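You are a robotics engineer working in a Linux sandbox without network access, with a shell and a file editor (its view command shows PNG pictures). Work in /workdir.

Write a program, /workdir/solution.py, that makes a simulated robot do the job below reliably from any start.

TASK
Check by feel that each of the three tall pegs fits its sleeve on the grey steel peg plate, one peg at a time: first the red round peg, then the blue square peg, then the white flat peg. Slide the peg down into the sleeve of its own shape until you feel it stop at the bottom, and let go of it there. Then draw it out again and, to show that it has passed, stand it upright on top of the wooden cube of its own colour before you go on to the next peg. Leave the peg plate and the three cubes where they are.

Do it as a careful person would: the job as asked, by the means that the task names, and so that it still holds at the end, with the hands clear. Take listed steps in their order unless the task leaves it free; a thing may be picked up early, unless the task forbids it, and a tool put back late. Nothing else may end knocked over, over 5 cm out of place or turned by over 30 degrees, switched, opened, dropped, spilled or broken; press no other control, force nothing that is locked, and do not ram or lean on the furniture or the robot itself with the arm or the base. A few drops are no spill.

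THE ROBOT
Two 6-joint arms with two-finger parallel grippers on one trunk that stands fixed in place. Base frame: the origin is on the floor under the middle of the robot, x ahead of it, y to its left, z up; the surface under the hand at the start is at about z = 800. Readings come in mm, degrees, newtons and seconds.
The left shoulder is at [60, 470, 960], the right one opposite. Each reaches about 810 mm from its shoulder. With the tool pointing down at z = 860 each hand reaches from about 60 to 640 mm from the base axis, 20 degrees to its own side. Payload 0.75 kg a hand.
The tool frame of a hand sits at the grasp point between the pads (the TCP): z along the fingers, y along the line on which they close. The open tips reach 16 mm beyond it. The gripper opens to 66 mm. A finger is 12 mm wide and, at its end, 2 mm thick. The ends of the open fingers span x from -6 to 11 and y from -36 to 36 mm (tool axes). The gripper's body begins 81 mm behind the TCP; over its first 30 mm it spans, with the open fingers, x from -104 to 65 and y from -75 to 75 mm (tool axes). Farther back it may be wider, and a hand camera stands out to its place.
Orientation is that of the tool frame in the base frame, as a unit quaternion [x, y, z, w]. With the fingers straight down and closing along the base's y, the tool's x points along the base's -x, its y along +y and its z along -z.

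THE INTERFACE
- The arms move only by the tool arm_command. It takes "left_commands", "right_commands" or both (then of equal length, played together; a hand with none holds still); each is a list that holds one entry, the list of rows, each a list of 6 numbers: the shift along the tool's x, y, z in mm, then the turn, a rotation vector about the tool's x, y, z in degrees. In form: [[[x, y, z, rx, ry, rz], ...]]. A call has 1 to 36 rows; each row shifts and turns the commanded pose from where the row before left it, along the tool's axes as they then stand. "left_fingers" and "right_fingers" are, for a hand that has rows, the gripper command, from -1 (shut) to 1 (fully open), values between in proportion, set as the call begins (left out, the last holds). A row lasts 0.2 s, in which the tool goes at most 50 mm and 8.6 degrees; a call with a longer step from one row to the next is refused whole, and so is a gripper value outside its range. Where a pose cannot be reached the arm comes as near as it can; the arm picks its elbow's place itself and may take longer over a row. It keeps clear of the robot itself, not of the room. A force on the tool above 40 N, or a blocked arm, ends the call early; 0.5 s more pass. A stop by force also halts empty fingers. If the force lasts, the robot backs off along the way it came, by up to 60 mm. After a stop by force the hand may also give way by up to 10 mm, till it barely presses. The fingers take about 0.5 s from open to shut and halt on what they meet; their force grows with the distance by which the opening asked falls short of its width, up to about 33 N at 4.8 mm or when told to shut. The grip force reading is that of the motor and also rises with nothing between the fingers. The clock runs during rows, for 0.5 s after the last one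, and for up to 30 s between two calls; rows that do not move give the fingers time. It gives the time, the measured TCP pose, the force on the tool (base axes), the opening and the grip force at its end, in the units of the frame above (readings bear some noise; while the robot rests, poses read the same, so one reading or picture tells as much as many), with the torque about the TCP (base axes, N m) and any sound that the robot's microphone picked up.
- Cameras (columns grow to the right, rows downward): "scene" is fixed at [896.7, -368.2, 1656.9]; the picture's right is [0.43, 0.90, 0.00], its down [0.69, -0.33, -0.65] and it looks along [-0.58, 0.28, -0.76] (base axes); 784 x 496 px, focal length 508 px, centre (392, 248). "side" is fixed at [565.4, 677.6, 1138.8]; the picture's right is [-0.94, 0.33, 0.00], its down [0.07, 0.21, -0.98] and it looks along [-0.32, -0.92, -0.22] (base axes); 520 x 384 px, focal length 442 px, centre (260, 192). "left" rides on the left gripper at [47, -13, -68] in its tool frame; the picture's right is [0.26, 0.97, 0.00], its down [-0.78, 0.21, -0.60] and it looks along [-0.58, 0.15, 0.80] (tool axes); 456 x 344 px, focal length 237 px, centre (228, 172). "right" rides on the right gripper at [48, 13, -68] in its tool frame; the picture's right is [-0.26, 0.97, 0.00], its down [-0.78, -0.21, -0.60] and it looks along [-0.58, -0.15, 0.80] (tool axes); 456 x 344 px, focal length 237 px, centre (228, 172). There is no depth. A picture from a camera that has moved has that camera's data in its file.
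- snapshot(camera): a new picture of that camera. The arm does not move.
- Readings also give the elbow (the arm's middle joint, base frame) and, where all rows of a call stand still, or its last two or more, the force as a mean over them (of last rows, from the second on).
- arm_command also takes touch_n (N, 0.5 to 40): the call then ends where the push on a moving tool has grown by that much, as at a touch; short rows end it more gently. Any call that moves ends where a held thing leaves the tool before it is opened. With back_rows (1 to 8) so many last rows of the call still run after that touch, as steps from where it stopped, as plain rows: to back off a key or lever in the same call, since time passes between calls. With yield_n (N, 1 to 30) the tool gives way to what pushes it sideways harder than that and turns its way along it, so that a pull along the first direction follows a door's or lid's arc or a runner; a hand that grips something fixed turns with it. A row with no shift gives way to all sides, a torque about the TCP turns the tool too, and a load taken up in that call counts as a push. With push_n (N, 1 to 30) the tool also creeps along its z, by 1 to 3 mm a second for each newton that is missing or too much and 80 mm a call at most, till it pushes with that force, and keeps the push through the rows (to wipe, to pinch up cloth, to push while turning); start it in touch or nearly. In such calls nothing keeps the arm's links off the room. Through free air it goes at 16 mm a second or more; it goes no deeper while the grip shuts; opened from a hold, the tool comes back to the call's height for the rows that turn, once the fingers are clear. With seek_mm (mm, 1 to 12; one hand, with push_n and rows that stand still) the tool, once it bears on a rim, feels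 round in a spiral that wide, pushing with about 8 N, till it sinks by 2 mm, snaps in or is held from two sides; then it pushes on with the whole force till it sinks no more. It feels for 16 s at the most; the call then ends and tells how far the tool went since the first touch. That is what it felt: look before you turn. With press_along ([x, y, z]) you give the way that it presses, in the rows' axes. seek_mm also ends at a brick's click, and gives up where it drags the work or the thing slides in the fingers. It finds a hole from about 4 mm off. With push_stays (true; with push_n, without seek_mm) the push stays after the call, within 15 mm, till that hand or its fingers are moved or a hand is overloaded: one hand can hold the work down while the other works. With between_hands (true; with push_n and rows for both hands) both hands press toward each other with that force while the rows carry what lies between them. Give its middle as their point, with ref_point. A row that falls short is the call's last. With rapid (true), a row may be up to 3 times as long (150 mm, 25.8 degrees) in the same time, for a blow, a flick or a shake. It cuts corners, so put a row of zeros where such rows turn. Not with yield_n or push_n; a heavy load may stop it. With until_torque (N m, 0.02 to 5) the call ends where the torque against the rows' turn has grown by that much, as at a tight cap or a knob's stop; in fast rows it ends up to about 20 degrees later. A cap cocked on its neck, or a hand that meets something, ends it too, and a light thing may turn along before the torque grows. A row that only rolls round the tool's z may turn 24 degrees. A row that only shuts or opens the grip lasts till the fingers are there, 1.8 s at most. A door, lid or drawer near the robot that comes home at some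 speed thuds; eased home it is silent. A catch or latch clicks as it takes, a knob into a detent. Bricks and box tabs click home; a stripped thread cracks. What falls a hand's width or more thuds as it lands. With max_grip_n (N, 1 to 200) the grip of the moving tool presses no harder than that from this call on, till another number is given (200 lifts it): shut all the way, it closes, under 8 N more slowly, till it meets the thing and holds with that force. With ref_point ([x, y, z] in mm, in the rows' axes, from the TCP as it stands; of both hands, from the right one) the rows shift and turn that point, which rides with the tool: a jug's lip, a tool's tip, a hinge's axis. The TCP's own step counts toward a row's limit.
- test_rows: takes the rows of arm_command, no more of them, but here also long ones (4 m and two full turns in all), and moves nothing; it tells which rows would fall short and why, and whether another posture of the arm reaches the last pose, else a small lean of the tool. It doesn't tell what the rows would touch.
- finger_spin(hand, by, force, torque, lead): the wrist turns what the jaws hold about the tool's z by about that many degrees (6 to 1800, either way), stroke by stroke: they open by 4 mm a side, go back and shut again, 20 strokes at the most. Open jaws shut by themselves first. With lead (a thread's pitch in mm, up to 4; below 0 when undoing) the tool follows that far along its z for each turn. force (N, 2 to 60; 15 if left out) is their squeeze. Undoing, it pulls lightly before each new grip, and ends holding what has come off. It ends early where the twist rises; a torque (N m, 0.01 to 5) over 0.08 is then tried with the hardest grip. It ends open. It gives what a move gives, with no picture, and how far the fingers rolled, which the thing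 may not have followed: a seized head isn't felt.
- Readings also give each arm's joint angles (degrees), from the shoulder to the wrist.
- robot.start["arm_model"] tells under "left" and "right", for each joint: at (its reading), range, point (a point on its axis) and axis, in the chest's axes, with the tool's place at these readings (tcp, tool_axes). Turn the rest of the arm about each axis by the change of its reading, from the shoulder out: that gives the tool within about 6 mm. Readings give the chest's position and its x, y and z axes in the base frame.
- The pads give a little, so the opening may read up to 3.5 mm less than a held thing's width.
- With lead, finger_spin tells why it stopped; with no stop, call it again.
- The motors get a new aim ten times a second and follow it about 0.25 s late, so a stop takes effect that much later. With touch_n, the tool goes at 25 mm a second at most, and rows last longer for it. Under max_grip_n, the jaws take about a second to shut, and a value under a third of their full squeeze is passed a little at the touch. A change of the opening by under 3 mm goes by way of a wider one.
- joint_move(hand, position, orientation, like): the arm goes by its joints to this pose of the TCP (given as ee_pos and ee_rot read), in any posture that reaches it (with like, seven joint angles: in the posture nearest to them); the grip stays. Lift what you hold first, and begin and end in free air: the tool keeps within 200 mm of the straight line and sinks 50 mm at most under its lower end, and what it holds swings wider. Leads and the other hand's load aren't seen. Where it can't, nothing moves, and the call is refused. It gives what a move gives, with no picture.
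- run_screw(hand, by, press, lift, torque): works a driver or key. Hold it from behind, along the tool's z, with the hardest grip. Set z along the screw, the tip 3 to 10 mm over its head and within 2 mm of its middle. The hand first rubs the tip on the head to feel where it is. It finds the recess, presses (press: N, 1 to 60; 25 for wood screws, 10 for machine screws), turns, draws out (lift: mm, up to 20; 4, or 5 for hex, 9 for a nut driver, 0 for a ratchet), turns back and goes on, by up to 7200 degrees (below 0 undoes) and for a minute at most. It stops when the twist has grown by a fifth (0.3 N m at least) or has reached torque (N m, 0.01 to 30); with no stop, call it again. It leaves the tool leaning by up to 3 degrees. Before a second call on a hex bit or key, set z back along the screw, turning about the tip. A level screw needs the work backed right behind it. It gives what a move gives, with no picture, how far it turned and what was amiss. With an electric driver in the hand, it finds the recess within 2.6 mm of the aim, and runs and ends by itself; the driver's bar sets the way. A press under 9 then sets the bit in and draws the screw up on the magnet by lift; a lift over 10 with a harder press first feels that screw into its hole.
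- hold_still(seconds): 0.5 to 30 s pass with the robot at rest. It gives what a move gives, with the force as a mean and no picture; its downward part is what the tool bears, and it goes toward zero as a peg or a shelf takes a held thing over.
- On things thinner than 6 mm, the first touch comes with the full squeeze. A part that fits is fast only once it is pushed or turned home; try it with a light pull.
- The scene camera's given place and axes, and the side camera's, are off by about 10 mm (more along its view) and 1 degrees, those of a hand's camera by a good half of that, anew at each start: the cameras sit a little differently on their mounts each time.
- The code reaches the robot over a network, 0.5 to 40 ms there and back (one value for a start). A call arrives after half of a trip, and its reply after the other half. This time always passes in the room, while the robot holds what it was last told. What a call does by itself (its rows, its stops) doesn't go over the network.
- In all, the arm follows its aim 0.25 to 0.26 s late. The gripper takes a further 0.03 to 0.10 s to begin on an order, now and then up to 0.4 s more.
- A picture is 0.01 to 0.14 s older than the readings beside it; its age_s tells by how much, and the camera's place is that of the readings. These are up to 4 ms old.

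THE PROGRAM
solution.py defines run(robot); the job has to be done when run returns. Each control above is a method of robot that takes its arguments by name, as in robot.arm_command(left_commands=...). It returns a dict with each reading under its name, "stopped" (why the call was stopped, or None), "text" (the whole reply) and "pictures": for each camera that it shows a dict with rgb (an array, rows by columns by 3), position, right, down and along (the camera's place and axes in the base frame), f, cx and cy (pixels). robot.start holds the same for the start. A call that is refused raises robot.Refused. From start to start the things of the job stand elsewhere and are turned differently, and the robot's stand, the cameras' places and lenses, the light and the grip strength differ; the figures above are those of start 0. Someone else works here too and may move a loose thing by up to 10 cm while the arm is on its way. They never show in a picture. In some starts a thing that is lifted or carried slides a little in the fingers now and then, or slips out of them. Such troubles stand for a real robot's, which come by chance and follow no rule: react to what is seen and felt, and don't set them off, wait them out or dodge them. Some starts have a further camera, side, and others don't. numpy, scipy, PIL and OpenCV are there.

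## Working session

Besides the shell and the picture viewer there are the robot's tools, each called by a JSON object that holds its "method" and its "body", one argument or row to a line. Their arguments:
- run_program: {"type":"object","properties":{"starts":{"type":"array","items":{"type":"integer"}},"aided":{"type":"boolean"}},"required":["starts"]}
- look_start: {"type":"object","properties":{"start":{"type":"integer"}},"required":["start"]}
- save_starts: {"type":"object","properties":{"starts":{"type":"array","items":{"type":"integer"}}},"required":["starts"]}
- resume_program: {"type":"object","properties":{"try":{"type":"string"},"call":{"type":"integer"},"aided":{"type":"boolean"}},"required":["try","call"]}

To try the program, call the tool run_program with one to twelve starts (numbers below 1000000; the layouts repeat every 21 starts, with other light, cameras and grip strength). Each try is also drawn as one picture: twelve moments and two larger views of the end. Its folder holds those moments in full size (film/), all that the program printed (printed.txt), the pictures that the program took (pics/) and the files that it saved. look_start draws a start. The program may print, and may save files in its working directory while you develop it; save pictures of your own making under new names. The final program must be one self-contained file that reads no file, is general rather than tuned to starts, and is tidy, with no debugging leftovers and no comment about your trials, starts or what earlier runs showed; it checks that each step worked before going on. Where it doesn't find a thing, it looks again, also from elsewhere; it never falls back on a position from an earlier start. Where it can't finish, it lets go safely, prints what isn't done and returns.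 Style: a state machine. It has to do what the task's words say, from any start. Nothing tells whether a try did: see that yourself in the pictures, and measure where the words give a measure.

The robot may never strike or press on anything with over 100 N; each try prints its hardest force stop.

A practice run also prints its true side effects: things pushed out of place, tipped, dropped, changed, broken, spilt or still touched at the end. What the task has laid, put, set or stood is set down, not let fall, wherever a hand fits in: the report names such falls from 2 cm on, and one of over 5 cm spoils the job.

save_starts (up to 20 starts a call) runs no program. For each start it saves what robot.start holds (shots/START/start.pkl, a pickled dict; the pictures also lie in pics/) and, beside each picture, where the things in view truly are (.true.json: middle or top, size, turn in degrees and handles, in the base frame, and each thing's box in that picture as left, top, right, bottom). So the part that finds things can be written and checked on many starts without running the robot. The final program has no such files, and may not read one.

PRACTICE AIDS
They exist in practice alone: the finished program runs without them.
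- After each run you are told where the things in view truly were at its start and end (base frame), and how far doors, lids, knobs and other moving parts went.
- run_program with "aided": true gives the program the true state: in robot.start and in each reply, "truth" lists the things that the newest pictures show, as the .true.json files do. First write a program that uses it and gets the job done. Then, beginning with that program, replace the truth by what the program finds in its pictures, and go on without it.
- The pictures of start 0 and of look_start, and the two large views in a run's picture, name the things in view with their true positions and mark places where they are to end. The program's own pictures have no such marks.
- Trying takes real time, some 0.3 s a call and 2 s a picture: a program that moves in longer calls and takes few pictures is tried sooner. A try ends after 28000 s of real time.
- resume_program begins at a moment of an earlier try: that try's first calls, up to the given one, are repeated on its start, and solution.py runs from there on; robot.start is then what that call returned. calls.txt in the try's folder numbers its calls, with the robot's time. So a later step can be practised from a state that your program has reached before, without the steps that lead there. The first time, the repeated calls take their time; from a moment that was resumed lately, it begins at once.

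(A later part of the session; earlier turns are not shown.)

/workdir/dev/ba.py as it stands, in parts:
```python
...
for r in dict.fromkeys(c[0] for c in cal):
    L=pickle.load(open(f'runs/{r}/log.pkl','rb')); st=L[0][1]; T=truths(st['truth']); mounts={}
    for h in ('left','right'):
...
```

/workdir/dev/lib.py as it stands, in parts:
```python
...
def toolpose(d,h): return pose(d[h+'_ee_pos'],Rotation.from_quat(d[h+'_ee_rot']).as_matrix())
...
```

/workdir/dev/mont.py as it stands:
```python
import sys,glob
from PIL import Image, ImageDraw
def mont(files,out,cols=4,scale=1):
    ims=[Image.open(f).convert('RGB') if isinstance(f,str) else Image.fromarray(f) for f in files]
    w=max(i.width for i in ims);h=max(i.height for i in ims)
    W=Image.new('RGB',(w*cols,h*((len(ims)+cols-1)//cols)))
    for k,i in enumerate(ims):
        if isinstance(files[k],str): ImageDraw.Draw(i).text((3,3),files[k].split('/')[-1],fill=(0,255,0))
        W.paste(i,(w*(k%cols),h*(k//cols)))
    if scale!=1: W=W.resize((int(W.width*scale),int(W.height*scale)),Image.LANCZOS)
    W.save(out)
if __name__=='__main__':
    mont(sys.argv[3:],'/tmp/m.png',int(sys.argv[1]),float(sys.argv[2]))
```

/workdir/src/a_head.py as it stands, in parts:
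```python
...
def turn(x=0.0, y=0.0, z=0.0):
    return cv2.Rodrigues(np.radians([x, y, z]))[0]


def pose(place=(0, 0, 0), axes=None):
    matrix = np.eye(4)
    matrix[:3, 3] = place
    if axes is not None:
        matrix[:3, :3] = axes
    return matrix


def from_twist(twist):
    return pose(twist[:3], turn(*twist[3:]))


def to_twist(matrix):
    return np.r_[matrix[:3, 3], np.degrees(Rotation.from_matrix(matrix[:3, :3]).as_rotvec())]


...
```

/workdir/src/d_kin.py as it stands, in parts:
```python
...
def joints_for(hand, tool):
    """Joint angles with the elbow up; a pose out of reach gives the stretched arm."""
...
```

```bash
cd /workdir && cat src/c_vision.py src/d_kin.py
```

```text
# ---------------------------------------------------------------------------- pictures

LOOKS = ("any", "dark", "red", "blue", "ridge")
DIRECTIONS = 12


@functools.cache
def line_filter(direction, ridge):
    """A filter for a step or a bright line across the direction, and its peak footprint."""
    angle = np.pi * direction / DIRECTIONS
    y, x = np.mgrid[-6:7, -6:7]
    across = x * np.cos(angle) + y * np.sin(angle)
    along = y * np.cos(angle) - x * np.sin(angle)
    width = 1.3 if ridge else 0.9
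    bell = np.exp(-0.5 * (across / width) ** 2 - 0.5 * (along / 2.5) ** 2)
    kernel = bell * (1 - (across / width) ** 2 if ridge else across)
    kernel -= bell * kernel.sum() / bell.sum()
    footprint = (abs(along) < 0.6) & (abs(across) < 1.6)
    return np.float32(2 * kernel / abs(kernel).sum()), np.uint8(footprint)


class View:
    """One picture, prepared for matching the edges of shapes."""

    def __init__(self, picture):
        self.rgb = np.float32(picture["rgb"])
        self.height, self.width = self.rgb.shape[:2]
        self.focal = picture["f"]
        self.centre = np.array([picture["cx"], picture["cy"]]) - 0.5
        self.grey = self.rgb.mean(2)
        soft = cv2.GaussianBlur(self.rgb, (0, 0), 0.8)
        logs = np.log(soft + 8)
        tint = logs[..., ::2] - logs[..., 1:2]
        plain = (self.grey >= np.median(self.grey)) & (abs(tint).max(2) < 0.3)
        if plain.any():
            tint = tint - np.median(tint[plain], axis=0)
        self.masks = {"red": (tint[..., 0] > 0.36) & (tint[..., 1] > -0.6 * tint[..., 0]),
                      "blue": (tint[..., 1] - tint[..., 0] > 0.42) & (tint[..., 1] > 0.2)}
        coloured = self.masks["red"] | self.masks["blue"]
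        pale = soft.mean(2) > 0.45 * np.percentile(self.grey, 80)
        self.masks.update(any=pale & (abs(tint).max(2) < 0.22), dark=~coloured)
        self.grain = max(0.35, 1.48 * np.median(abs(
            cv2.filter2D(self.grey, -1, line_filter(0, False)[0])[(self.grey > 40) & (self.grey < 245)])))
        self.gaps = {}

    def pixels(self, points):
        return points[..., :2] / np.maximum(points[..., 2:], 1.0) * self.focal + self.centre

    def inside(self, pixels, border=3):
        return ((pixels >= border) & (pixels < [self.width - 1 - border, self.height - 1 - border])).all(-1)

    def flat_index(self, pixels):
        whole = np.rint(pixels).astype(np.int32)
        return whole[..., 1].clip(0, self.height - 1) * self.width + whole[..., 0].clip(0, self.width - 1)

    def gap_maps(self, look):
        """For each outward direction, the distance from every pixel to the next such edge."""
        if look not in self.gaps:
            coloured = look in ("red", "blue")
            if coloured:
                source, least = np.float32(self.masks[look]), 0.4
            else:
                level = cv2.blur(self.grey, (5, 5))
                source = self.grey
                least = 3.5 * self.grain + level * {"any": 0.004, "dark": 0.15, "ridge": 0.08}[look]
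            filters = [line_filter(k, look == "ridge") for k in range(DIRECTIONS)]
            answers = np.array([cv2.filter2D(source, -1, kernel) for kernel, _ in filters])
            least = np.maximum(least, 0.8 * abs(answers).max(0))
            signed = look not in ("any", "ridge")
            maps = []
            for sign in (1, -1)[:1 + signed]:
                for answer, (_, footprint) in zip(answers, filters):
                    answer = abs(answer) if look == "any" else answer * (-sign if coloured else sign)
                    edge = (answer > least) & (answer >= cv2.dilate(answer, footprint))
                    gap = cv2.distanceTransform(np.uint8(~edge), cv2.DIST_L2, 3)
                    gap[[0, -1]] = gap[:, [0, -1]] = 60
                    maps.append(np.uint8(4 * np.minimum(gap, 60)))
            self.gaps[look] = np.array(maps * (2 - signed)).reshape(2 * DIRECTIONS, -1)
        return self.gaps[look]

    def match(self, outline, pixels, blur):
        """How well each of many placings of the outline's points lies on edges, from 0 to 1."""
        angle = np.arctan2(outline.normals[:, 1], outline.normals[:, 0])
        direction = np.rint(angle * DIRECTIONS / np.pi).astype(int) % (2 * DIRECTIONS)
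        index = self.flat_index(pixels)
        worth = np.float32(1 / (1 + (np.arange(256) / 4 / blur) ** 2))
        total = np.zeros(len(pixels))
        for look in np.unique(outline.looks):
            chosen = outline.looks == look
            total += worth[self.gap_maps(LOOKS[look])[direction[chosen], index[:, chosen]]].sum(1)
        return total / len(angle)

    def edge_offsets(self, outline, reach):
        """Across each outline point: the way to the picture's edge, and how clear that edge is."""
        steps = np.arange(-reach - 3, reach + 3.1, 0.5)
        tangents = outline.normals[:, ::-1] * [1, -1]
        line = outline.pixels[:, None] + steps[:, None] * outline.normals[:, None]
        profile = np.mean([cv2.remap(self.rgb, np.float32(line + side * tangents[:, None]), None,
                                     cv2.INTER_LINEAR, borderMode=cv2.BORDER_REPLICATE)
                           for side in (-1, 0, 1)], axis=0)
        near = norm(outline.pixels[:, None] - outline.pixels, axis=2) < 5
        near = near & (outline.edges[:, None] == outline.edges)
        profile = np.float32(np.tensordot(near / near.sum(1, keepdims=True), profile, 1))
        slope = np.gradient(cv2.GaussianBlur(profile, (7, 1), 1.2), axis=1) * 5
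        strength = np.sqrt((slope ** 2).mean(2))
        looks = np.array(LOOKS)[outline.looks]
        strength[looks == "dark"] *= np.where(slope[looks == "dark"].sum(2) > 0, 1, 0.3)
        for colour, axis in (("red", [-1, 1, 0]), ("blue", [1, 0, -1])):
            fading = np.gradient(cv2.GaussianBlur(np.log(profile + 8), (9, 1), 2), axis=1) @ axis
            strength[looks == colour] *= np.where(fading[looks == colour] > 0.02, 1, 0.1)
        grey = profile.mean(2)
        ridge = 3 * (cv2.GaussianBlur(grey, (11, 1), 2.0) - cv2.GaussianBlur(grey, (21, 1), 4.0))
        strength[looks == "ridge"] = ridge[looks == "ridge"].clip(0)

        before, middle, after = strength[:, :-2], strength[:, 1:-1], strength[:, 2:]
        steps = steps[1:-1]
        peaks = (middle >= before) & (middle > after) & (abs(steps) <= reach)
        best = np.argmax(peaks * middle * np.exp(-(steps / reach) ** 2 * 1.5), axis=1)
        before, middle, after, found = (a[np.arange(len(best)), best] for a in (before, middle, after, peaks))
        offset = steps[best] + (0.25 * (after - before) / np.maximum(2 * middle - before - after, 1e-6)).clip(-0.3, 0.3)
        return offset, found * middle ** 4 / (middle ** 4 + (4 * self.grain + 1) ** 4)


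class Outline:
    """Points on the edges of a shape that a camera sees; `place` is the shape's pose in the camera's frame."""

    def __init__(self, view, shape, place, others=(), spacing=3.0):
        eye = inv(place)[:3, 3]
        scale = view.focal / max(place[2, 3], 30)
        parts = []
        for solid in shape.solids:
            silhouette, creases = solid.edges(eye)
            parts.append((solid.starts[silhouette], solid.ends[silhouette], shape.look))
            if shape.look != "dark":
                parts.append((solid.starts[creases], solid.ends[creases], "any"))
        parts += [(ring, np.roll(ring, -1, axis=0), look)
                  for ring, look, low, high in shape.rings if low <= scale < high]
        starts, ends = (np.vstack([part[k] for part in parts]) for k in (0, 1))
        counts = [len(part[0]) for part in parts]
        looks = np.repeat([LOOKS.index(part[2]) for part in parts], counts)
        middles = np.repeat([(part[0] + part[1]).sum(0) / max(2 * len(part[0]), 1) for part in parts], counts, axis=0)

        first, last = carry(place, starts), carry(place, ends)
        run = view.pixels(last) - view.pixels(first)
        length = norm(run, axis=1).clip(0, 900) * (np.minimum(first[:, 2], last[:, 2]) > 5)
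        ticks = np.arange(spacing / 2, length.sum(), spacing)
        edges = np.searchsorted(np.cumsum(length), ticks).clip(0, len(length) - 1)
        share = 1 - (np.cumsum(length)[edges] - ticks) / length[edges]
        share = share * first[edges, 2] / (share * first[edges, 2] + (1 - share) * last[edges, 2])
        local = starts[edges] + share[:, None] * (ends - starts)[edges]
        points = carry(place, local)

        shown = view.inside(view.pixels(points))
        for solid in shape.screens:
            shown &= ~solid.hides(eye, local, -0.4)
        for other, other_place in others:
            back = inv(other_place)
            for solid in (*other.solids, *other.screens):
                shown &= ~solid.hides(back[:3, 3], carry(back, points), 0.8)
        self.shown = shown.mean() if len(shown) else 0.0
        self.local, self.points, self.edges = local[shown], points[shown], edges[shown]
        self.looks = looks[self.edges]
        self.pixels = view.pixels(self.points)
        normals = unit(run[self.edges, ::-1] * [1, -1])
        inward = view.pixels(0.99 * self.points + 0.01 * carry(place, middles[self.edges])) - self.pixels
        self.normals = normals * np.where((normals * inward).sum(1) > 0, -1, 1)[:, None]
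        self.axes, self.focal = place[:3, :3], view.focal

    def __len__(self):
        return len(self.edges)

    def motion(self):
        """How each point's pixel moves with a twist of the shape: points x 2 x 6."""
        spins = np.radians(np.cross(np.eye(3), self.local[:, None]))
        moves = np.concatenate([np.broadcast_to(np.eye(3), spins.shape), spins], axis=1) @ self.axes.T
        depth = self.points[:, None, 2:]
        flow = (moves[..., :2] - moves[..., 2:] * self.points[:, None, :2] / depth) * self.focal / depth
        return flow.transpose(0, 2, 1)


@dataclass
class Sighting:
    place: np.ndarray        # the fitted pose in the camera's frame
    information: np.ndarray  # what the edges tell about a twist from there
    pull: np.ndarray         # information times the twist that the edges ask for
    support: float           # the share of the shown outline that lies on edges
    points: int
    surprise: float          # distance from the expected pose, in standard deviations


def rough_fit(view, shape, place, spread, others):
    """The twist that lays the outline on edges, by a narrowing random search within `spread`."""
    random = np.random.default_rng(0)
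    prior = inv(spread)
    twist = np.zeros(6)
    for stage in range(2):
        outline = Outline(view, shape, place @ from_twist(twist), others, 5.0)
        if len(outline) < 6:
            break
        motion = np.float32(outline.motion())
        effect = np.einsum("nai,naj->ij", motion, motion) / len(outline)
        scatter = np.sqrt(np.trace(effect @ spread))
        if scatter < 1.0:
            break
        blur = max(2.0, scatter / 3) if stage == 0 else 2.0
        crowd, jitter = twist[None], 2.5 * spread if stage == 0 else inv(prior + effect / 9)
        while blur > 0.9:
            noise = random.standard_normal((900, 6)) @ np.linalg.cholesky(jitter).T
            crowd = np.vstack([crowd, crowd[random.integers(len(crowd), size=900)] + noise])
            pixels = outline.pixels + np.tensordot(np.float32(crowd - twist), motion, (1, 2))
            score = view.match(outline, pixels, blur) - 0.003 * ((crowd @ prior) * crowd).sum(1)
            crowd = crowd[np.argsort(-score)[:30]]
            jitter = inv(2 * prior + effect / (0.6 * blur) ** 2)
            blur *= 0.75
        twist = crowd[0]
    return twist


def fit(view, shape, place, spread, others=()):
    """Fit a shape that is expected at `place` with the covariance `spread`; None if too little shows."""
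    spread = spread + 1e-4 * np.eye(6)
    prior = inv(spread)
    twist = rough_fit(view, shape, place, spread, others)
    for reach in (4, 3, 2.5, 2, 2):
        fitted = place @ from_twist(twist)
        outline = Outline(view, shape, fitted, others)
        if len(outline) < 10:
            return None
        offset, clarity = view.edge_offsets(outline, reach)
        rows = np.einsum("na,nai->ni", outline.normals, outline.motion())
        variance = 0.3 ** 2 + (0.15 * view.focal / outline.points[:, 2]) ** 2
        variance *= 2 + np.bincount(outline.edges)[outline.edges] / 5
        step = np.zeros(6)
        for _ in range(4):
            miss = offset - rows @ step
            weight = clarity / variance / (1 + (miss / (0.4 * reach)) ** 2) ** 2
            information, pull = rows.T @ (rows * weight[:, None]), rows.T @ (weight * offset)
            step = np.linalg.solve(information + prior, pull - prior @ twist)
        twist = to_twist(from_twist(twist) @ from_twist(step))
    support = np.mean(clarity / (1 + (miss / 1.0) ** 4))
    return Sighting(fitted, information, pull, support, len(outline), np.sqrt(twist @ prior @ twist))


def cover(view, shape, place):
    """The pixels that a shape covers."""
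    mask = np.zeros((view.height, view.width), np.uint8)
    for solid in (*shape.solids, *shape.screens):
        corners = carry(place, solid.corners)
        if corners[:, 2].max() > 5:
            cv2.fillConvexPoly(mask, cv2.convexHull(np.int32(view.pixels(corners).clip(-3e4, 3e4).round())), 1)
    return mask > 0


def colour_share(view, shape, place, others):
    """The share of a shape's uncovered pixels that have its colour."""
    own = cv2.erode(np.uint8(cover(view, shape, place)), np.ones((3, 3))) > 0
    free = own.copy()
    for other, other_place in others:
        free &= ~cover(view, other, other_place)
    return view.masks[shape.look][free].mean() if free.sum() > 20 else 0.0


def candidates(view, camera, shape, rests, area, free, count=5):
    """The poses that match best among the rests, shifted all over the area (x and y limits)."""
    back = inv(camera)
    allowed = (cv2.blur(np.float32(view.masks[shape.look]), (7, 7)) > 0.3).ravel()
    known = np.float32(~free).ravel()
    step = 3.0
    tile = np.c_[np.mgrid[-10:10, -10:10].reshape(2, -1).T * step, np.zeros(400)]
    found = []
    for x, y in itertools.product(*(np.arange(low + 30, high + 30, 20 * step) for low, high in area)):
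        for rest in rests:
            centres = carry(back, tile + (x, y, rest[2, 3]))
            pixels = view.pixels(centres)
            keep = view.inside(pixels) & allowed[view.flat_index(pixels)] & (centres[:, 2] > 40)
            if not keep.any():
                continue
            middle = tile[keep].mean(0) + (x, y, 0)
            place = back @ pose(middle) @ rest
            outline = Outline(view, shape, place, spacing=max(3.0, 6 * view.focal / place[2, 3]))
            if len(outline) < 12:
                continue
            shifts = tile[keep] + (x, y, 0) - middle
            pixels = view.pixels(np.float32(outline.points) + np.float32(shifts @ back[:3, :3].T)[:, None])
            blur = max(1.5, 0.7 * step * view.focal / place[2, 3])
            score = view.match(outline, pixels, blur) - 0.3 * known[view.flat_index(pixels)].mean(1) ** 2
            found.append((score.max() * outline.shown ** 0.5, pose(middle + shifts[score.argmax()]) @ rest))
    best = []
    for _, place in sorted(found, key=lambda item: -item[0]):
        if sum(norm(place[:3, 3] - other[:3, 3]) < 20 for other in best) < 2:
            best.append(place)
        if len(best) == count:
            break
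    return best


# ---------------------------------------------------------------------------- kinematics

SIDES = {"left": 1, "right": -1}
SHOULDERS = {hand: np.array([60.0, 470.0 * side, 960.0]) for hand, side in SIDES.items()}
ELBOW_OFFSET, UPPER_ARM, FOREARM, HAND_LENGTH = 59.55, 300.0, 300.0, 199.7
POINTING_DOWN = np.diag([-1.0, 1.0, -1.0])

LINKS = tuple(Shape("dark", [], screens=screens) for screens in (
    (box(90, 90, -130, 340, 10),),
    (box(80, 80, -90, 330),),
    (box(169, 150, -140, -81, -19.5), box(80, 80, -230, -140), box(50, 120, -81, 10))))


def link_poses(hand, joints):
    """Poses of the upper arm, the forearm and the tool."""
    upper = pose(SHOULDERS[hand], turn(z=joints[0]) @ turn(y=joints[1]))
    fore = upper @ pose((ELBOW_OFFSET, 0, UPPER_ARM), turn(y=joints[2]))
    wrist = fore @ pose((0, 0, FOREARM), turn(z=joints[3]) @ turn(y=joints[4]))
    return upper, fore, wrist @ pose((0, 0, HAND_LENGTH), turn(z=joints[5]))


def tool_pose(hand, joints):
    return link_poses(hand, joints)[2]


def wrist_of(hand, tool):
    return tool[:3, 3] - HAND_LENGTH * tool[:3, 2] - SHOULDERS[hand]


def joints_for(hand, tool):
    """Joint angles with the elbow up; a pose out of reach gives the stretched arm."""
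    wrist = wrist_of(hand, tool)
    upper, crank = np.hypot(ELBOW_OFFSET, UPPER_ARM), np.arctan2(ELBOW_OFFSET, UPPER_ARM)
    span = min(norm(wrist), upper + FOREARM - 2)
    bend = np.arccos((span ** 2 - upper ** 2 - FOREARM ** 2) / (2 * upper * FOREARM))
    rise = np.arccos((span ** 2 + upper ** 2 - FOREARM ** 2) / (2 * upper * span))
    waist, shoulder, elbow = np.degrees([
        np.arctan2(wrist[1], wrist[0]), np.arctan2(norm(wrist[:2]), wrist[2]) - rise - crank, bend + crank])
    rest = (turn(z=waist) @ turn(y=shoulder + elbow)).T @ tool[:3, :3]
    return np.array([waist, shoulder, elbow, *np.degrees([
        np.arctan2(rest[1, 2], rest[0, 2]), np.arccos(min(rest[2, 2], 1)), np.arctan2(rest[2, 1], -rest[2, 0])])])


def hand_axes(heading, tilt):
    """Fingers down, then tilted toward the heading; they close across it."""
    return turn(z=heading) @ turn(y=-tilt) @ POINTING_DOWN
```

```bash
cd /workdir && cat src/e_world.py dev/lib.py dev/t_find.py dev/exp_base.py
```

```text
# ---------------------------------------------------------------------------- what is believed

WORK_AREA = ((170, 770), (-570, 570))
STANDING = np.array([4, 4, 0.1, 0.1, 0.1, 8])   # standard deviations of a thing just found
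FALLEN = np.array([4, 4, 4, 6, 6, 6])
PLAY = np.array([0.7, 0.7, 0.7, 0.25, 0.25, 0.25])
ARM_ERRORS = {"mount": (3.5, 3.5, 8, 0.5, 0.5, 0.5), "joints": (1.1, 0.5, 0.6, 3, 1.4, 2.4),
              "base": (3, 3, 2.5), "tool": (1.3, 1, 1.3, 0.2, 0.2, 0.2), "play": PLAY}


def upright_rests(name, base=TABLE_Z):
    height = base + {"plate": 0, "cube": CUBE_SIDE / 2, "peg": HALF}[name.split()[-1]]
    step = 5 if name == "plate" else 15
    return [pose((0, 0, height), turn(z=yaw)) for yaw in np.arange(0, SHAPES[name].period or 1, step)]


def lying_rests(name):
    size = np.ptp(SHAPES[name].solids[0].corners, axis=0)
    sides = {round(size[0]): 0, round(size[1]): 90}
    return [pose((0, 0, TABLE_Z + height / 2), turn(z=yaw) @ turn(y=90) @ turn(z=roll))
            for height, roll in sides.items() for yaw in range(0, 180, 10)]


class World:
    """A Kalman filter over the errors of the cameras and arms and the poses of the things."""

    def __init__(self, start):
        deviations = {"scene": (8, 8, 18, 1, 1, 1), "table": (4,)}
        deviations.update({(hand, part): value for hand in SIDES for part, value in ARM_ERRORS.items()})
        deviations.update({name: STANDING for name in SHAPES})
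        ends = np.cumsum([len(value) for value in deviations.values()])
        self.slots = {key: np.arange(end - len(value), end) for (key, value), end in zip(deviations.items(), ends)}
        self.state = np.zeros(ends[-1])
        self.spread = np.diag(np.concatenate(list(deviations.values())) ** 2.0)
        self.anchors = {}   # name: pose on which its state builds
        self.holders = {}   # name: hand that holds it
        self.joints = {hand: joints_for(hand, read_tool(start, hand)) for hand in SIDES}
        self.openings = {hand: start[f"{hand}_width"] for hand in SIDES}
        self.mounts = {hand: inv(read_tool(start, hand)) @ read_camera(start["pictures"][hand]) for hand in SIDES}
        self.mounts["scene"] = read_camera(start["pictures"]["scene"])

    def part(self, key):
        return self.state[self.slots[key]]

    def base_error(self, hand):
        return pose(self.part((hand, "base")) + (0, 0, *self.part("table")))

    def tool_error(self, hand):
        return from_twist(self.part((hand, "tool")) + self.part((hand, "play")))

    def tool(self, hand):
        """Where the tool truly is."""
        joints = self.joints[hand] + self.part((hand, "joints"))
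        return self.base_error(hand) @ tool_pose(hand, joints) @ self.tool_error(hand)

    def readings_for(self, hand, tool):
        """What the joints read when the tool truly is at this pose."""
        nominal = inv(self.base_error(hand)) @ tool @ inv(self.tool_error(hand))
        return joints_for(hand, nominal) - self.part((hand, "joints"))

    def camera(self, camera):
        if camera == "scene":
            return self.mounts[camera] @ from_twist(self.part(camera))
        return self.tool(camera) @ self.mounts[camera] @ from_twist(self.part((camera, "mount")))

    def place(self, name):
        """The pose of a thing, or of a hand's fingers."""
        if name in SIDES:
            return self.tool(name)
        own = self.anchors[name] @ from_twist(self.part(name))
        return self.tool(self.holders[name]) @ own if name in self.holders else own

    def shape(self, name):
        return jaws(round(self.openings[name], 1)) if name in SIDES else SHAPES[name]

    def put(self, name, place, deviations, holder=None):
        """Start afresh with a thing at this place, on its own or in a hand."""
        self.holders.pop(name, None)
        self.anchors[name] = place
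        if holder:
            self.holders[name] = holder
            self.anchors[name] = inv(self.tool(holder)) @ place
        self.fade(name, 0.0, deviations)

    def forget(self, name):
        self.anchors.pop(name, None)
        self.holders.pop(name, None)

    def fade(self, key, kept, deviations):
        slot = self.slots[key]
        self.state[slot] *= kept
        self.spread[slot] *= kept
        self.spread[:, slot] *= kept
        self.spread[slot, slot] += (1 - kept ** 2) * np.square(deviations)

    def take_readings(self, reply):
        for hand in SIDES:
            joints = joints_for(hand, read_tool(reply, hand))
            self.fade((hand, "play"), 0.97 * np.exp(-norm(joints - self.joints[hand]) / 25), PLAY)
            self.joints[hand] = joints
            self.openings[hand] = reply[f"{hand}_width"]

    def seen_from(self, camera, name):
        """A thing's pose in a camera's frame, and how its twist depends on the state."""
        keys = ["scene", "table"] + [name] * (name in SHAPES)
        keys += [(hand, part) for hand in {camera, self.holders.get(name)} & set(SIDES) for part in ARM_ERRORS]
        place = inv(self.camera(camera)) @ self.place(name)
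        slopes = np.zeros((6, len(self.state)))
        for index in np.concatenate([self.slots[key] for key in keys]):
            self.state[index] += 0.01
            slopes[:, index] = to_twist(inv(self.camera(camera) @ place) @ self.place(name)) / 0.01
            self.state[index] -= 0.01
        return place, slopes

    def in_the_way(self, camera, name):
        """All other shapes that a camera may see, with their poses in its frame."""
        shapes = [(self.shape(other), self.place(other))
                  for other in (*self.anchors, *SIDES) if other != name]
        for hand in set(SIDES) - {camera}:
            shapes += zip(LINKS, link_poses(hand, self.joints[hand]))
        back = inv(self.camera(camera))
        return [(shape, back @ place) for shape, place in shapes]

    def sight(self, view, camera, name):
        """Fit a thing near where it is believed to be; None unless it is clearly there."""
        place, slopes = self.seen_from(camera, name)
        shape, others = self.shape(name), self.in_the_way(camera, name)
        sighting = fit(view, shape, place, slopes @ self.spread @ slopes.T + model_error(view, shape, place), others)
        if sighting is None or sighting.points < 20 or sighting.surprise > 5.5:
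            return None
        if sighting.support < (0.45 if shape.look == "any" else 0.55):
            return None
        if name in SHAPES and colour_share(view, shape, sighting.place, others) < 0.6:
            return None
        return sighting

    def learn(self, view, camera, name, sighting):
        """Update the state with a sighting."""
        damping = inv(np.eye(6) + sighting.information @ model_error(view, self.shape(name), sighting.place))
        information, pull = damping @ sighting.information, damping @ sighting.pull
        before = self.state.copy()
        for _ in range(2):
            place, slopes = self.seen_from(camera, name)
            gain = self.spread @ slopes.T @ inv(np.eye(6) + information @ slopes @ self.spread @ slopes.T)
            miss = to_twist(inv(place) @ sighting.place) + slopes @ (self.state - before)
            self.state = before + gain @ (pull + information @ miss)
        self.spread -= gain @ information @ slopes @ self.spread
        self.spread = (self.spread + self.spread.T) / 2

    def shown(self, view, camera, name):
        """The share of a thing's outline that the picture ought to show."""
        place = inv(self.camera(camera)) @ self.place(name)
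        return Outline(view, self.shape(name), place, self.in_the_way(camera, name)).shown

    def confirm(self, view, camera, name):
        sighting = self.sight(view, camera, name)
        if sighting:
            self.learn(view, camera, name, sighting)
        return sighting is not None

    def find(self, view, camera, name, rests, area=WORK_AREA):
        """Search a picture for a thing; the belief about it changes only if it is found."""
        free = np.ones((view.height, view.width), bool)
        for shape, place in self.in_the_way(camera, name):
            free &= ~cover(view, shape, place)
        best, best_score = None, 0.58 if SHAPES[name].look == "any" else 0.62
        for place in candidates(view, self.camera(camera), SHAPES[name], rests, area, free):
            trial = copy.deepcopy(self)
            deviations = STANDING if lean_of(place) < 10 else FALLEN
            trial.put(name, place, deviations)
            sighting = trial.sight(view, camera, name)
            if sighting and not trial.overlaps(name):
                score = sighting.support * min(1.0, 0.3 + trial.shown(view, camera, name))
                if score > best_score:
                    best, best_score = (place, deviations, sighting), score
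        if best:
            self.put(name, *best[:2])
            self.learn(view, camera, name, best[2])
        return best is not None

    def room(self, points, ignored=()):
        """The least distance from these points to the things that stand about."""
        least = np.inf
        for name in set(self.anchors) - set(self.holders) - set(ignored):
            local = carry(inv(self.place(name)), points)
            local = local[norm(local, axis=1) < (170 if name == "plate" else 90)]
            for solid in (*SHAPES[name].solids, *SHAPES[name].screens):
                least = min(least, solid.distance(local).min(initial=np.inf))
        return least

    def overlaps(self, name):
        core = SHAPES[name].solids[0].corners * np.array([0, 0.4, 0.8])[:, None, None]
        return self.room(carry(self.place(name), core.reshape(-1, 3)), [name]) < -3


def model_error(view, shape, place):
    """The covariance of the twist that blur and rounded edges may add to a sighting."""
    size = np.median(np.ptp(np.vstack([solid.corners for solid in shape.solids]), axis=0))
    distance = norm(place[:3, 3])
    blur = np.hypot(0.15, 0.25 * distance / view.focal)
    ray = place[:3, :3].T @ place[:3, 3] * blur / size
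    error = np.diag(np.repeat([blur, np.degrees(blur / max(size, 50)) / 1.5], 3) ** 2)
    error[:3, :3] += np.outer(ray, ray)
    return error


def read_tool(reply, hand):
    return pose(reply[f"{hand}_ee_pos"], Rotation.from_quat(reply[f"{hand}_ee_rot"]).as_matrix())


def read_camera(picture):
    axes = np.c_[picture["right"], picture["down"], picture["along"]]
    return pose(picture["position"], Rotation.from_matrix(axes).as_matrix())


import glob,pickle,json,sys,time
for _f in sorted(glob.glob('/workdir/src/*.py')): exec(compile(open(_f).read(),_f,'exec'))
from mont import mont
np.set_printoptions(precision=2, suppress=True, linewidth=200)
def campose(p):
    R=np.c_[p['right'],p['down'],p['along']]; u,_,v=np.linalg.svd(R); return pose(p['position'],u@v)
def toolpose(d,h): return pose(d[h+'_ee_pos'],Rotation.from_quat(d[h+'_ee_rot']).as_matrix())
TN={'peg plate':'plate','red round peg':'red peg','blue square peg':'blue peg','white flat peg':'white peg','red wooden block':'red cube','blue wooden block':'blue cube','white wooden block':'white cube'}
def truths(T):
    return {TN[t['name']]:pose([*t['centre'][:2],t['foot_top_z'][0] if 'plate' in t['name'] else np.mean(t['foot_top_z'])],turn(z=t['yaw'])) for t in T if t['name'] in TN}
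def shot(s):
    return pickle.load(open(f'/workdir/shots/{s}/start.pkl','rb')),truths(json.load(open(f'/workdir/shots/{s}/pics/000_scene.true.json'))['things'])
def draw(view,items,scale=2,img=None,col=(0,255,0)):
    if img is None: img=cv2.resize(view.rgb,None,fx=scale,fy=scale,interpolation=cv2.INTER_CUBIC).clip(0,255).astype(np.uint8)
    for i,(sh,M) in enumerate(items):
        o=Outline(view,sh,M,items[:i]+items[i+1:])
        for u in (o.pixels+.5)*scale-.5: 
            u=np.rint(u).astype(int); img[u[1]:u[1]+1+(scale>1),u[0]:u[0]+1+(scale>1)]=col
    return img
import sys; sys.path.insert(0,'dev')
from lib import *
import lib
log=[]
_s=World.sight
def sight(self,v,c,n):
    r=_s(self,v,c,n); log.append((self.place(n)[:2,3],r.support if r else 0)); return r
World.sight=sight
for s in map(int,sys.argv[1:]):
    d,T=shot(s); w=World(d); t=time.time(); v=View(d['pictures']['scene']); o=[]
    for n in SHAPES:
        log.clear(); ok=w.find(v,'scene',n,upright_rests(n))
        good=[x for p,x in log if norm(p-w.place(n)[:2,3])<12] if ok else [0]; bad=[x for p,x in log if not ok or norm(p-w.place(n)[:2,3])>=12]
        o.append('%.2f/%.2f'%(max(good+[0]),max(bad+[0])))
    A=T['plate']@inv(w.place('plate')) if 'plate' in w.anchors else np.eye(4)
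    for i,n in enumerate(SHAPES):
        if n in w.anchors:
            P=A@w.place(n) if i else w.place(n); per=SHAPES[n].period or 1e-3
            o[i]+=' %4.1f %4.1f'%(norm(P[:2,3]-T[n][:2,3]),(yaw_of(P)-yaw_of(T[n])+per/2)%per-per/2)
        else: o[i]+=' MISSING  '
    print('%2d'%s,'|'.join(o),[int(w.confirm(View(d['pictures'][h]),h,h)) for h in SIDES],'%.0fs'%(time.time()-t),flush=True)
import pickle, time
import numpy as np
from scipy.spatial.transform import Rotation as Rot
np.set_printoptions(precision=1, suppress=True, linewidth=200)
def tool_rot(az, tilt):
    R0 = np.diag([-1., 1., -1.])
    return Rot.from_euler('z', az, degrees=True).as_matrix() @ Rot.from_euler('y', -tilt, degrees=True).as_matrix() @ R0
class X:
    def __init__(s, robot):
        s.r = robot; s.last = robot.start; s.log = [('start', robot.start)]
        s.cmd = {h: s.pose(h) for h in ('left', 'right')}
    def pose(s, h):
        return np.array(s.last[h + '_ee_pos'], float), Rot.from_quat(s.last[h + '_ee_rot']).as_matrix()
    def go(s, h, p, R, step=30, turn=7, still=0, tag='', **kw):
        p0, R0 = s.cmd[h]; p = np.array(p, float)
        rv = Rot.from_matrix(R0.T @ R).as_rotvec()
        n = max(1, int(np.ceil(max(np.linalg.norm(p - p0) / step, np.degrees(np.linalg.norm(rv)) / turn))))
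        rows = []; Rk = R0
        for k in range(n):
            rows.append([*map(float, Rk.T @ (p - p0) / n), *map(float, np.degrees(rv) / n)])
            Rk = Rk @ Rot.from_rotvec(rv / n).as_matrix()
        rows += [[0.] * 6] * still
        t = time.time()
        s.last = s.r.arm_command(**{h + '_commands': [rows]}, **kw)
        s.cmd[h] = (p, R)
        s.log.append(('go', h, p, R, s.last))
        s.show(h, tag)
    def show(s, h, tag=''):
        p, R = s.cmd[h]; q, Q = s.pose(h)
        print(tag, 't', s.last['clock'], 'cmd', p, 'err', q - p, np.degrees(Rot.from_matrix(Q @ R.T).as_rotvec()), 'F', s.last[h + '_force'], 'w', s.last[h + '_width'], s.last[h + '_finger_force'], s.last['stopped'], list(s.last.get('pictures', {})))
    def snap(s, c):
        r = s.r.snapshot(camera=c); s.log.append(('snap', c, r, s.last)); return r
    def save(s):
        pickle.dump(s.log, open('log.pkl', 'wb'))
```

```bash
cd /workdir && python3 dev/mont.py 3 0.8 shots/{4,8,9,13,14,17}/pics/000_scene.png && cp /tmp/m.png /tmp/m1.png && python3 dev/mont.py 3 0.8 shots/{0,2,5,6,7,11}/pics/000_scene.png; cat solution.py | sed -n 30,100p; cat dev/mont.py
```

```text
        print(tag, 't', s.last['clock'], 'cmd', p, 'err', q - p, np.degrees(Rot.from_matrix(Q @ R.T).as_rotvec()), 'F', s.last[h + '_force'], 'w', s.last[h + '_width'], s.last[h + '_finger_force'], s.last['stopped'], list(s.last.get('pictures', {})))
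    def snap(s, c):
        r = s.r.snapshot(camera=c); s.log.append(('snap', c, r, s.last)); return r
    def save(s):
        pickle.dump(s.log, open('log.pkl', 'wb'))
SIDE = {'left': 1, 'right': -1}
def Rz(a): return Rot.from_euler('z', a, degrees=True).as_matrix()
def Ry(a): return Rot.from_euler('y', a, degrees=True).as_matrix()
def ik(h, p, R):
    w = np.asarray(p) - 199.7 * R[:, 2] - [60, 470 * SIDE[h], 960]
    r = np.hypot(w[0], w[1]); d = np.linalg.norm(w); a, b = np.hypot(59.55, 300), 300; off = np.degrees(np.arctan2(59.55, 300))
    if d >= a + b: return None, d
    q1 = np.degrees(np.arctan2(w[1], w[0]))
    q2 = np.degrees(np.arctan2(r, w[2]) - np.arccos((a*a + d*d - b*b) / (2*a*d))) - off
    q3 = np.degrees(np.arccos((d*d - a*a - b*b) / (2*a*b))) + off
    M = (Rz(q1) @ Ry(q2 + q3)).T @ R
    return np.r_[q1, q2, q3, np.degrees([np.arctan2(M[1, 2], M[0, 2]), np.arccos(np.clip(M[2, 2], -1, 1)), np.arctan2(M[2, 1], -M[2, 0])])], d
def run(robot):
    x = X(robot)
    T = {t['name']: t for t in robot.start['truth']}
    c = np.array(T['peg plate']['centre']); c[2] = 800
    rng = np.random.default_rng(int(abs(c[1])))
    park = {h: ([300, 480 * SIDE[h], 1080], tool_rot(0, 0)) for h in SIDE}
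    for h in SIDE: x.go(h, *park[h])
    x.snap('scene')
    for h in SIDE:
        n = 0
        for k in range(20000):
            if n >= 22: break
            az0 = np.degrees(np.arctan2(c[1] - 470 * SIDE[h], c[0] - 60))
            az = az0 + rng.uniform(-110, 110); tilt = rng.uniform(-35, 35)
            R = tool_rot(az, tilt)
            look = R @ [-0.42, 0, 0.9]
            p = c + [rng.uniform(-40, 40), 0, 20] - look * rng.uniform(160, 300) - R @ [47, 0, -68]
            low = min((p + R @ [a, 0, -81])[2] for a in (-104, 65))
            q, d = ik(h, p, R)
            if q is None or d > 598 or p[2] < 915 or low < 920 or p[0] < 230 or not 30 < q[4] < 120 or abs(q[5]) > 120 or q[1] > 68: continue
            n += 1
            x.go(h, p, R, still=2, tag='%s d%.0f %s' % (h, d, q))
            if x.last['stopped']:
                print(x.last['text']); x.cmd[h] = x.pose(h)
            x.snap(h)
        x.go(h, [300, 400 * SIDE[h], 930], tool_rot(-20 * SIDE[h], -25))
        for f in (1, 0.6, 0.25, -0.25, -0.55, -1, 1):
            x.go(h, *x.cmd[h], still=3, **{h + '_fingers': f}, tag='f %s' % f); x.snap(h)
        x.go(h, *park[h])
    x.save()
import sys,glob
from PIL import Image, ImageDraw
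def mont(files,out,cols=4,scale=1):
    ims=[Image.open(f).convert('RGB') if isinstance(f,str) else Image.fromarray(f) for f in files]
    w=max(i.width for i in ims);h=max(i.height for i in ims)
    W=Image.new('RGB',(w*cols,h*((len(ims)+cols-1)//cols)))
    for k,i in enumerate(ims):
        if isinstance(files[k],str): ImageDraw.Draw(i).text((3,3),files[k].split('/')[-1],fill=(0,255,0))
        W.paste(i,(w*(k%cols),h*(k//cols)))
    if scale!=1: W=W.resize((int(W.width*scale),int(W.height*scale)),Image.LANCZOS)
    W.save(out)
if __name__=='__main__':
    mont(sys.argv[3:],'/tmp/m.png',int(sys.argv[1]),float(sys.argv[2]))
```

View /tmp/m1.png

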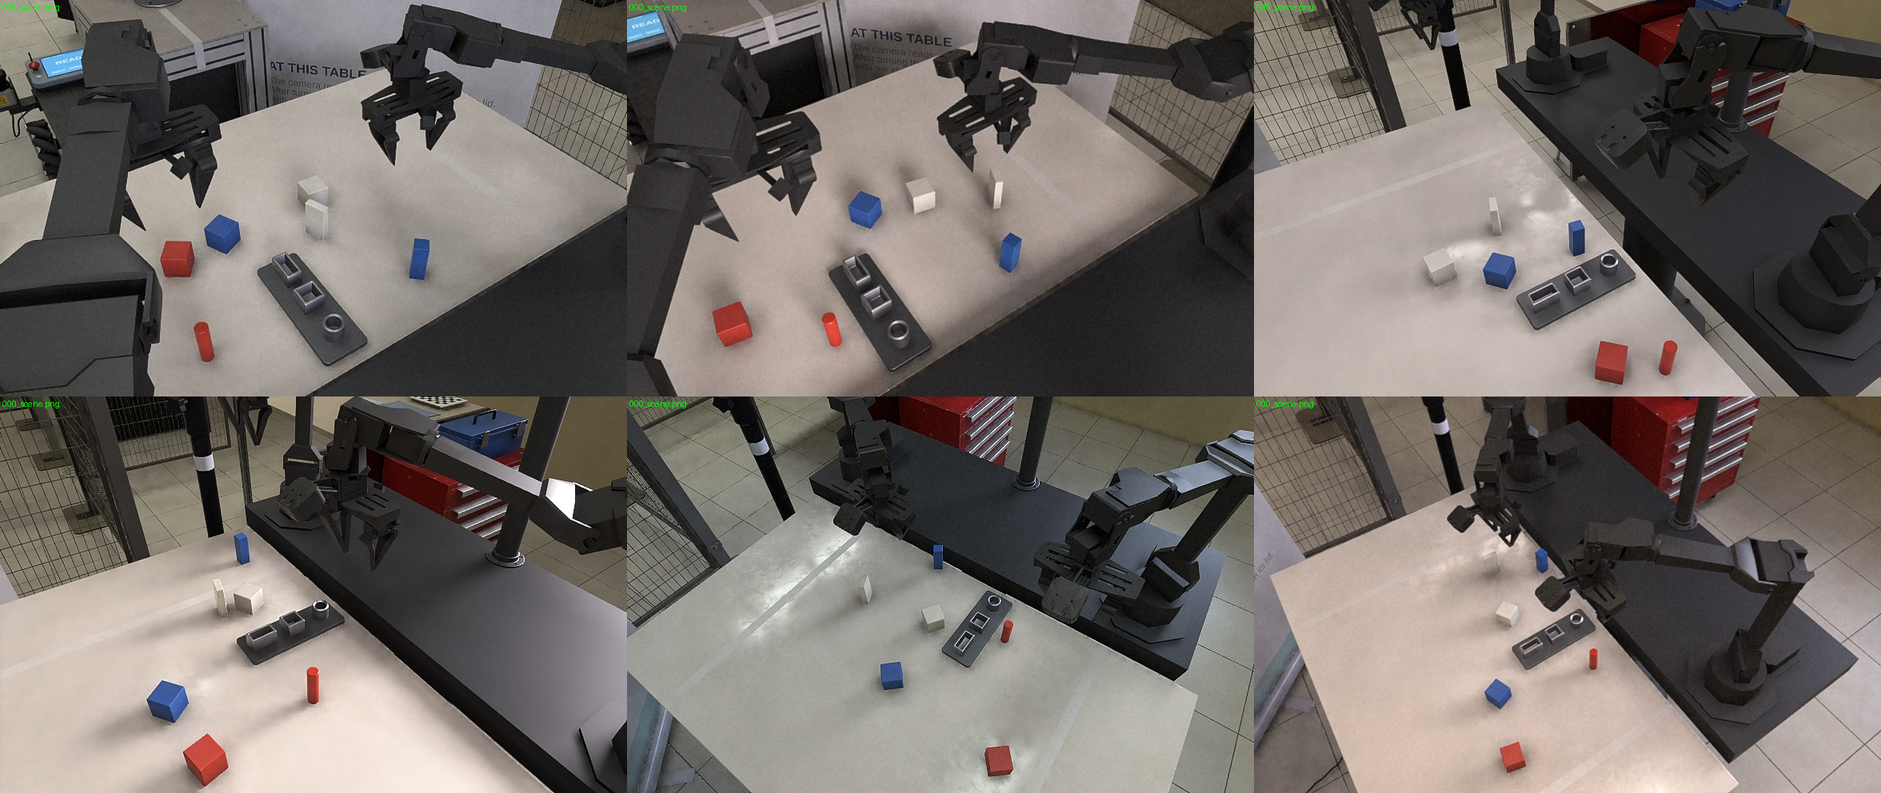

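View /tmp/m.png

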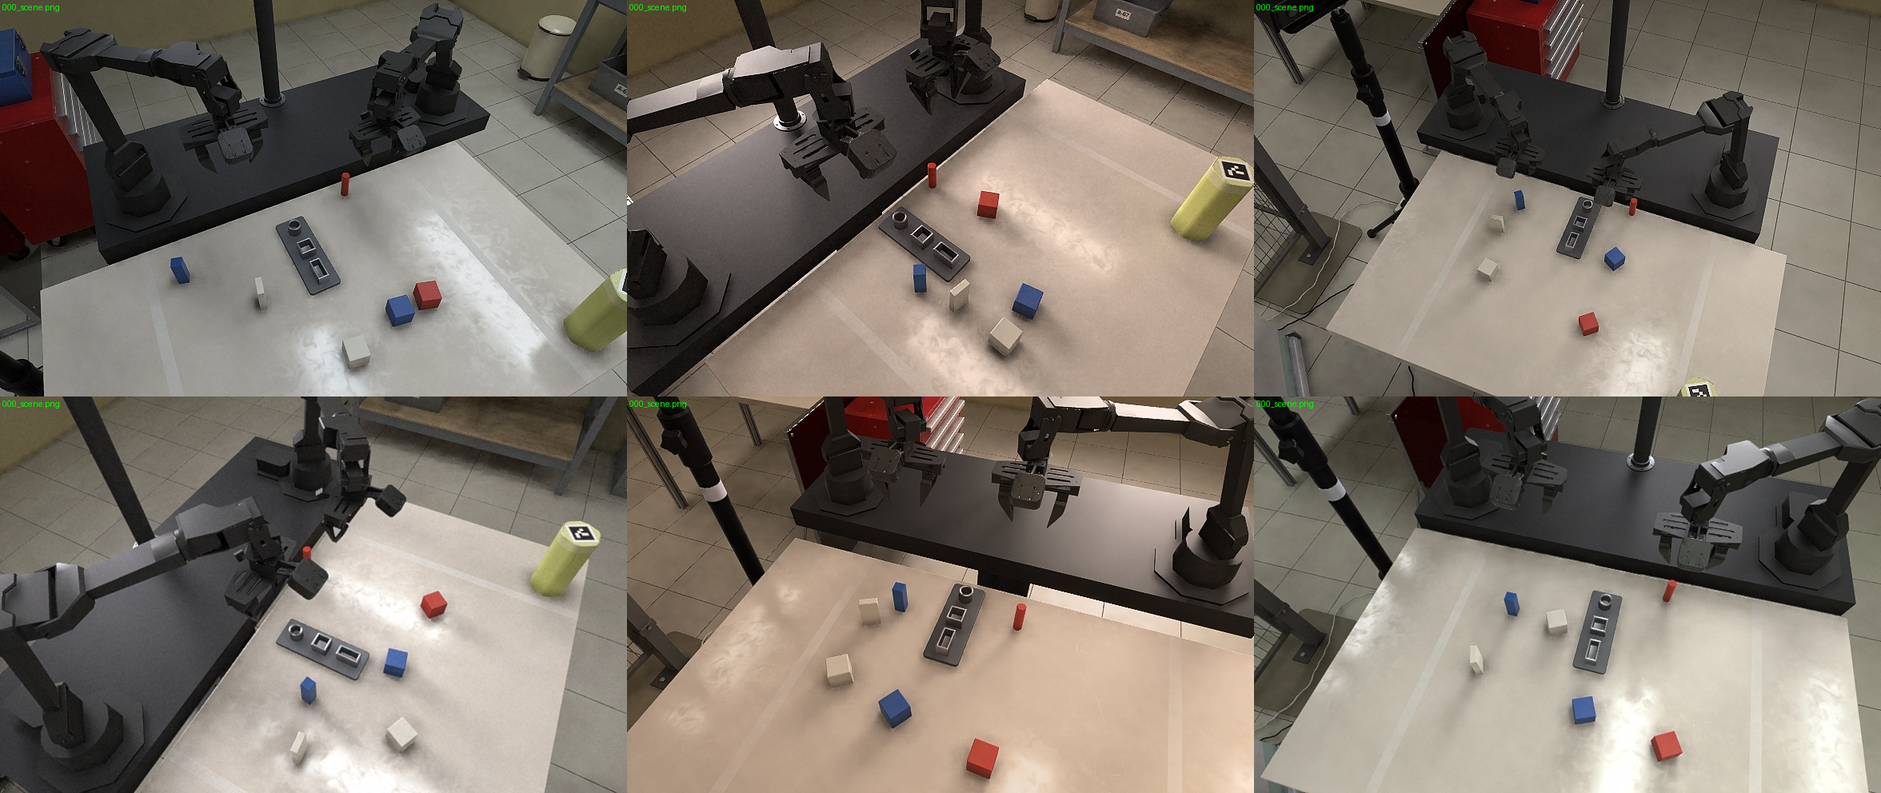

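```bash
cd /workdir && export OMP_NUM_THREADS=1 && cat > dev/lead.py <<'E'
import sys; sys.path.insert(0,'dev')
from lib import *
from scipy.optimize import least_squares
seen=set()
for r in sorted(glob.glob('runs/003*')):
    L=pickle.load(open(r+'/log.pkl','rb')); st=L[0][1]
    for h in SIDES:
        T0=toolpose(st,h); data=[]; prev=T0
        for e in L:
            if e[0]=='go' and e[1]==h:
                C=pose(e[2],e[3]); rep=e[4]
                if rep['stopped'] or 'reach' in rep['text']:
                    k=rep['text'][:25]
                    if k not in seen: seen.add(k); print(repr(rep['stopped']),rep['text'].split('clock')[0][:600])
                    break
                tw=to_twist(inv(prev)@C)
                back=pose(C[:3,3]+0.05*(prev[:3,3]-C[:3,3]),prev[:3,:3]@turn(*(tw[3:]*0.95)))
                d=joints_for(h,C)-joints_for(h,back)
                data.append((C,joints_for(h,toolpose(rep,h)),np.sign(d)*(abs(d)>0.3))); prev=C
        if len(data)<10: continue
        def res(x):
            A=T0@from_twist(x)@inv(T0)
            LE=np.array([[-0.2,-1.7,-0.55,-0.2,-0.25,-0.25],[0.1,0.5,0.5,0.2,0.2,0.15]])
            return np.concatenate([(joints_for(h,A@C)-q-np.where(s>0,LE[1],LE[0]))*abs(s) for C,q,s in data])
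        o=least_squares(res,np.zeros(6),loss='soft_l1',f_scale=0.2)
        print(r[-7:],h,len(data),'x',o.x,'down would be',to_twist(inv(T0)@pose(T0[:3,3],POINTING_DOWN))[3:],'rms',res(0*o.x).reshape(-1,6).std(0),o.fun.reshape(-1,6).std(0))
E
python3 dev/lead.py
```

```text
_start1 left 32 x [-0.01 -1.02 -1.68  0.08 -0.55 -0.13] down would be [ 0.34 -0.46 -0.11] rms [0.15 0.48 0.4  0.3  0.28 0.24] [0.14 0.33 0.27 0.16 0.22 0.22]
None 
start11 left 32 x [-0.36  0.06 -2.9   0.19 -0.33  0.13] down would be [ 0.57 -0.34 -0.11] rms [0.23 0.28 0.43 0.2  0.3  0.26] [0.18 0.24 0.31 0.17 0.22 0.23]
None 
start11 right 21 x [-0.41  0.07 -0.79 -0.06 -0.14 -0.06] down would be [-0.46 -0.34  0.11] rms [0.15 0.21 0.43 0.09 0.27 0.2 ] [0.15 0.21 0.39 0.09 0.25 0.2 ]
None 
None 
_start7 left 32 x [-0.21  0.59 -3.09  0.45 -0.2  -0.01] down would be [ 0.57 -0.23 -0.11] rms [0.29 0.24 0.43 0.24 0.28 0.3 ] [0.18 0.25 0.44 0.16 0.28 0.22]
None 
_start7 right 11 x [ 0.47 -0.49 -2.2  -0.15 -0.41 -0.13] down would be [-0.34 -0.46  0.11] rms [0.27 0.23 0.17 0.32 0.21 0.43] [0.2  0.22 0.14 0.25 0.19 0.35]
```

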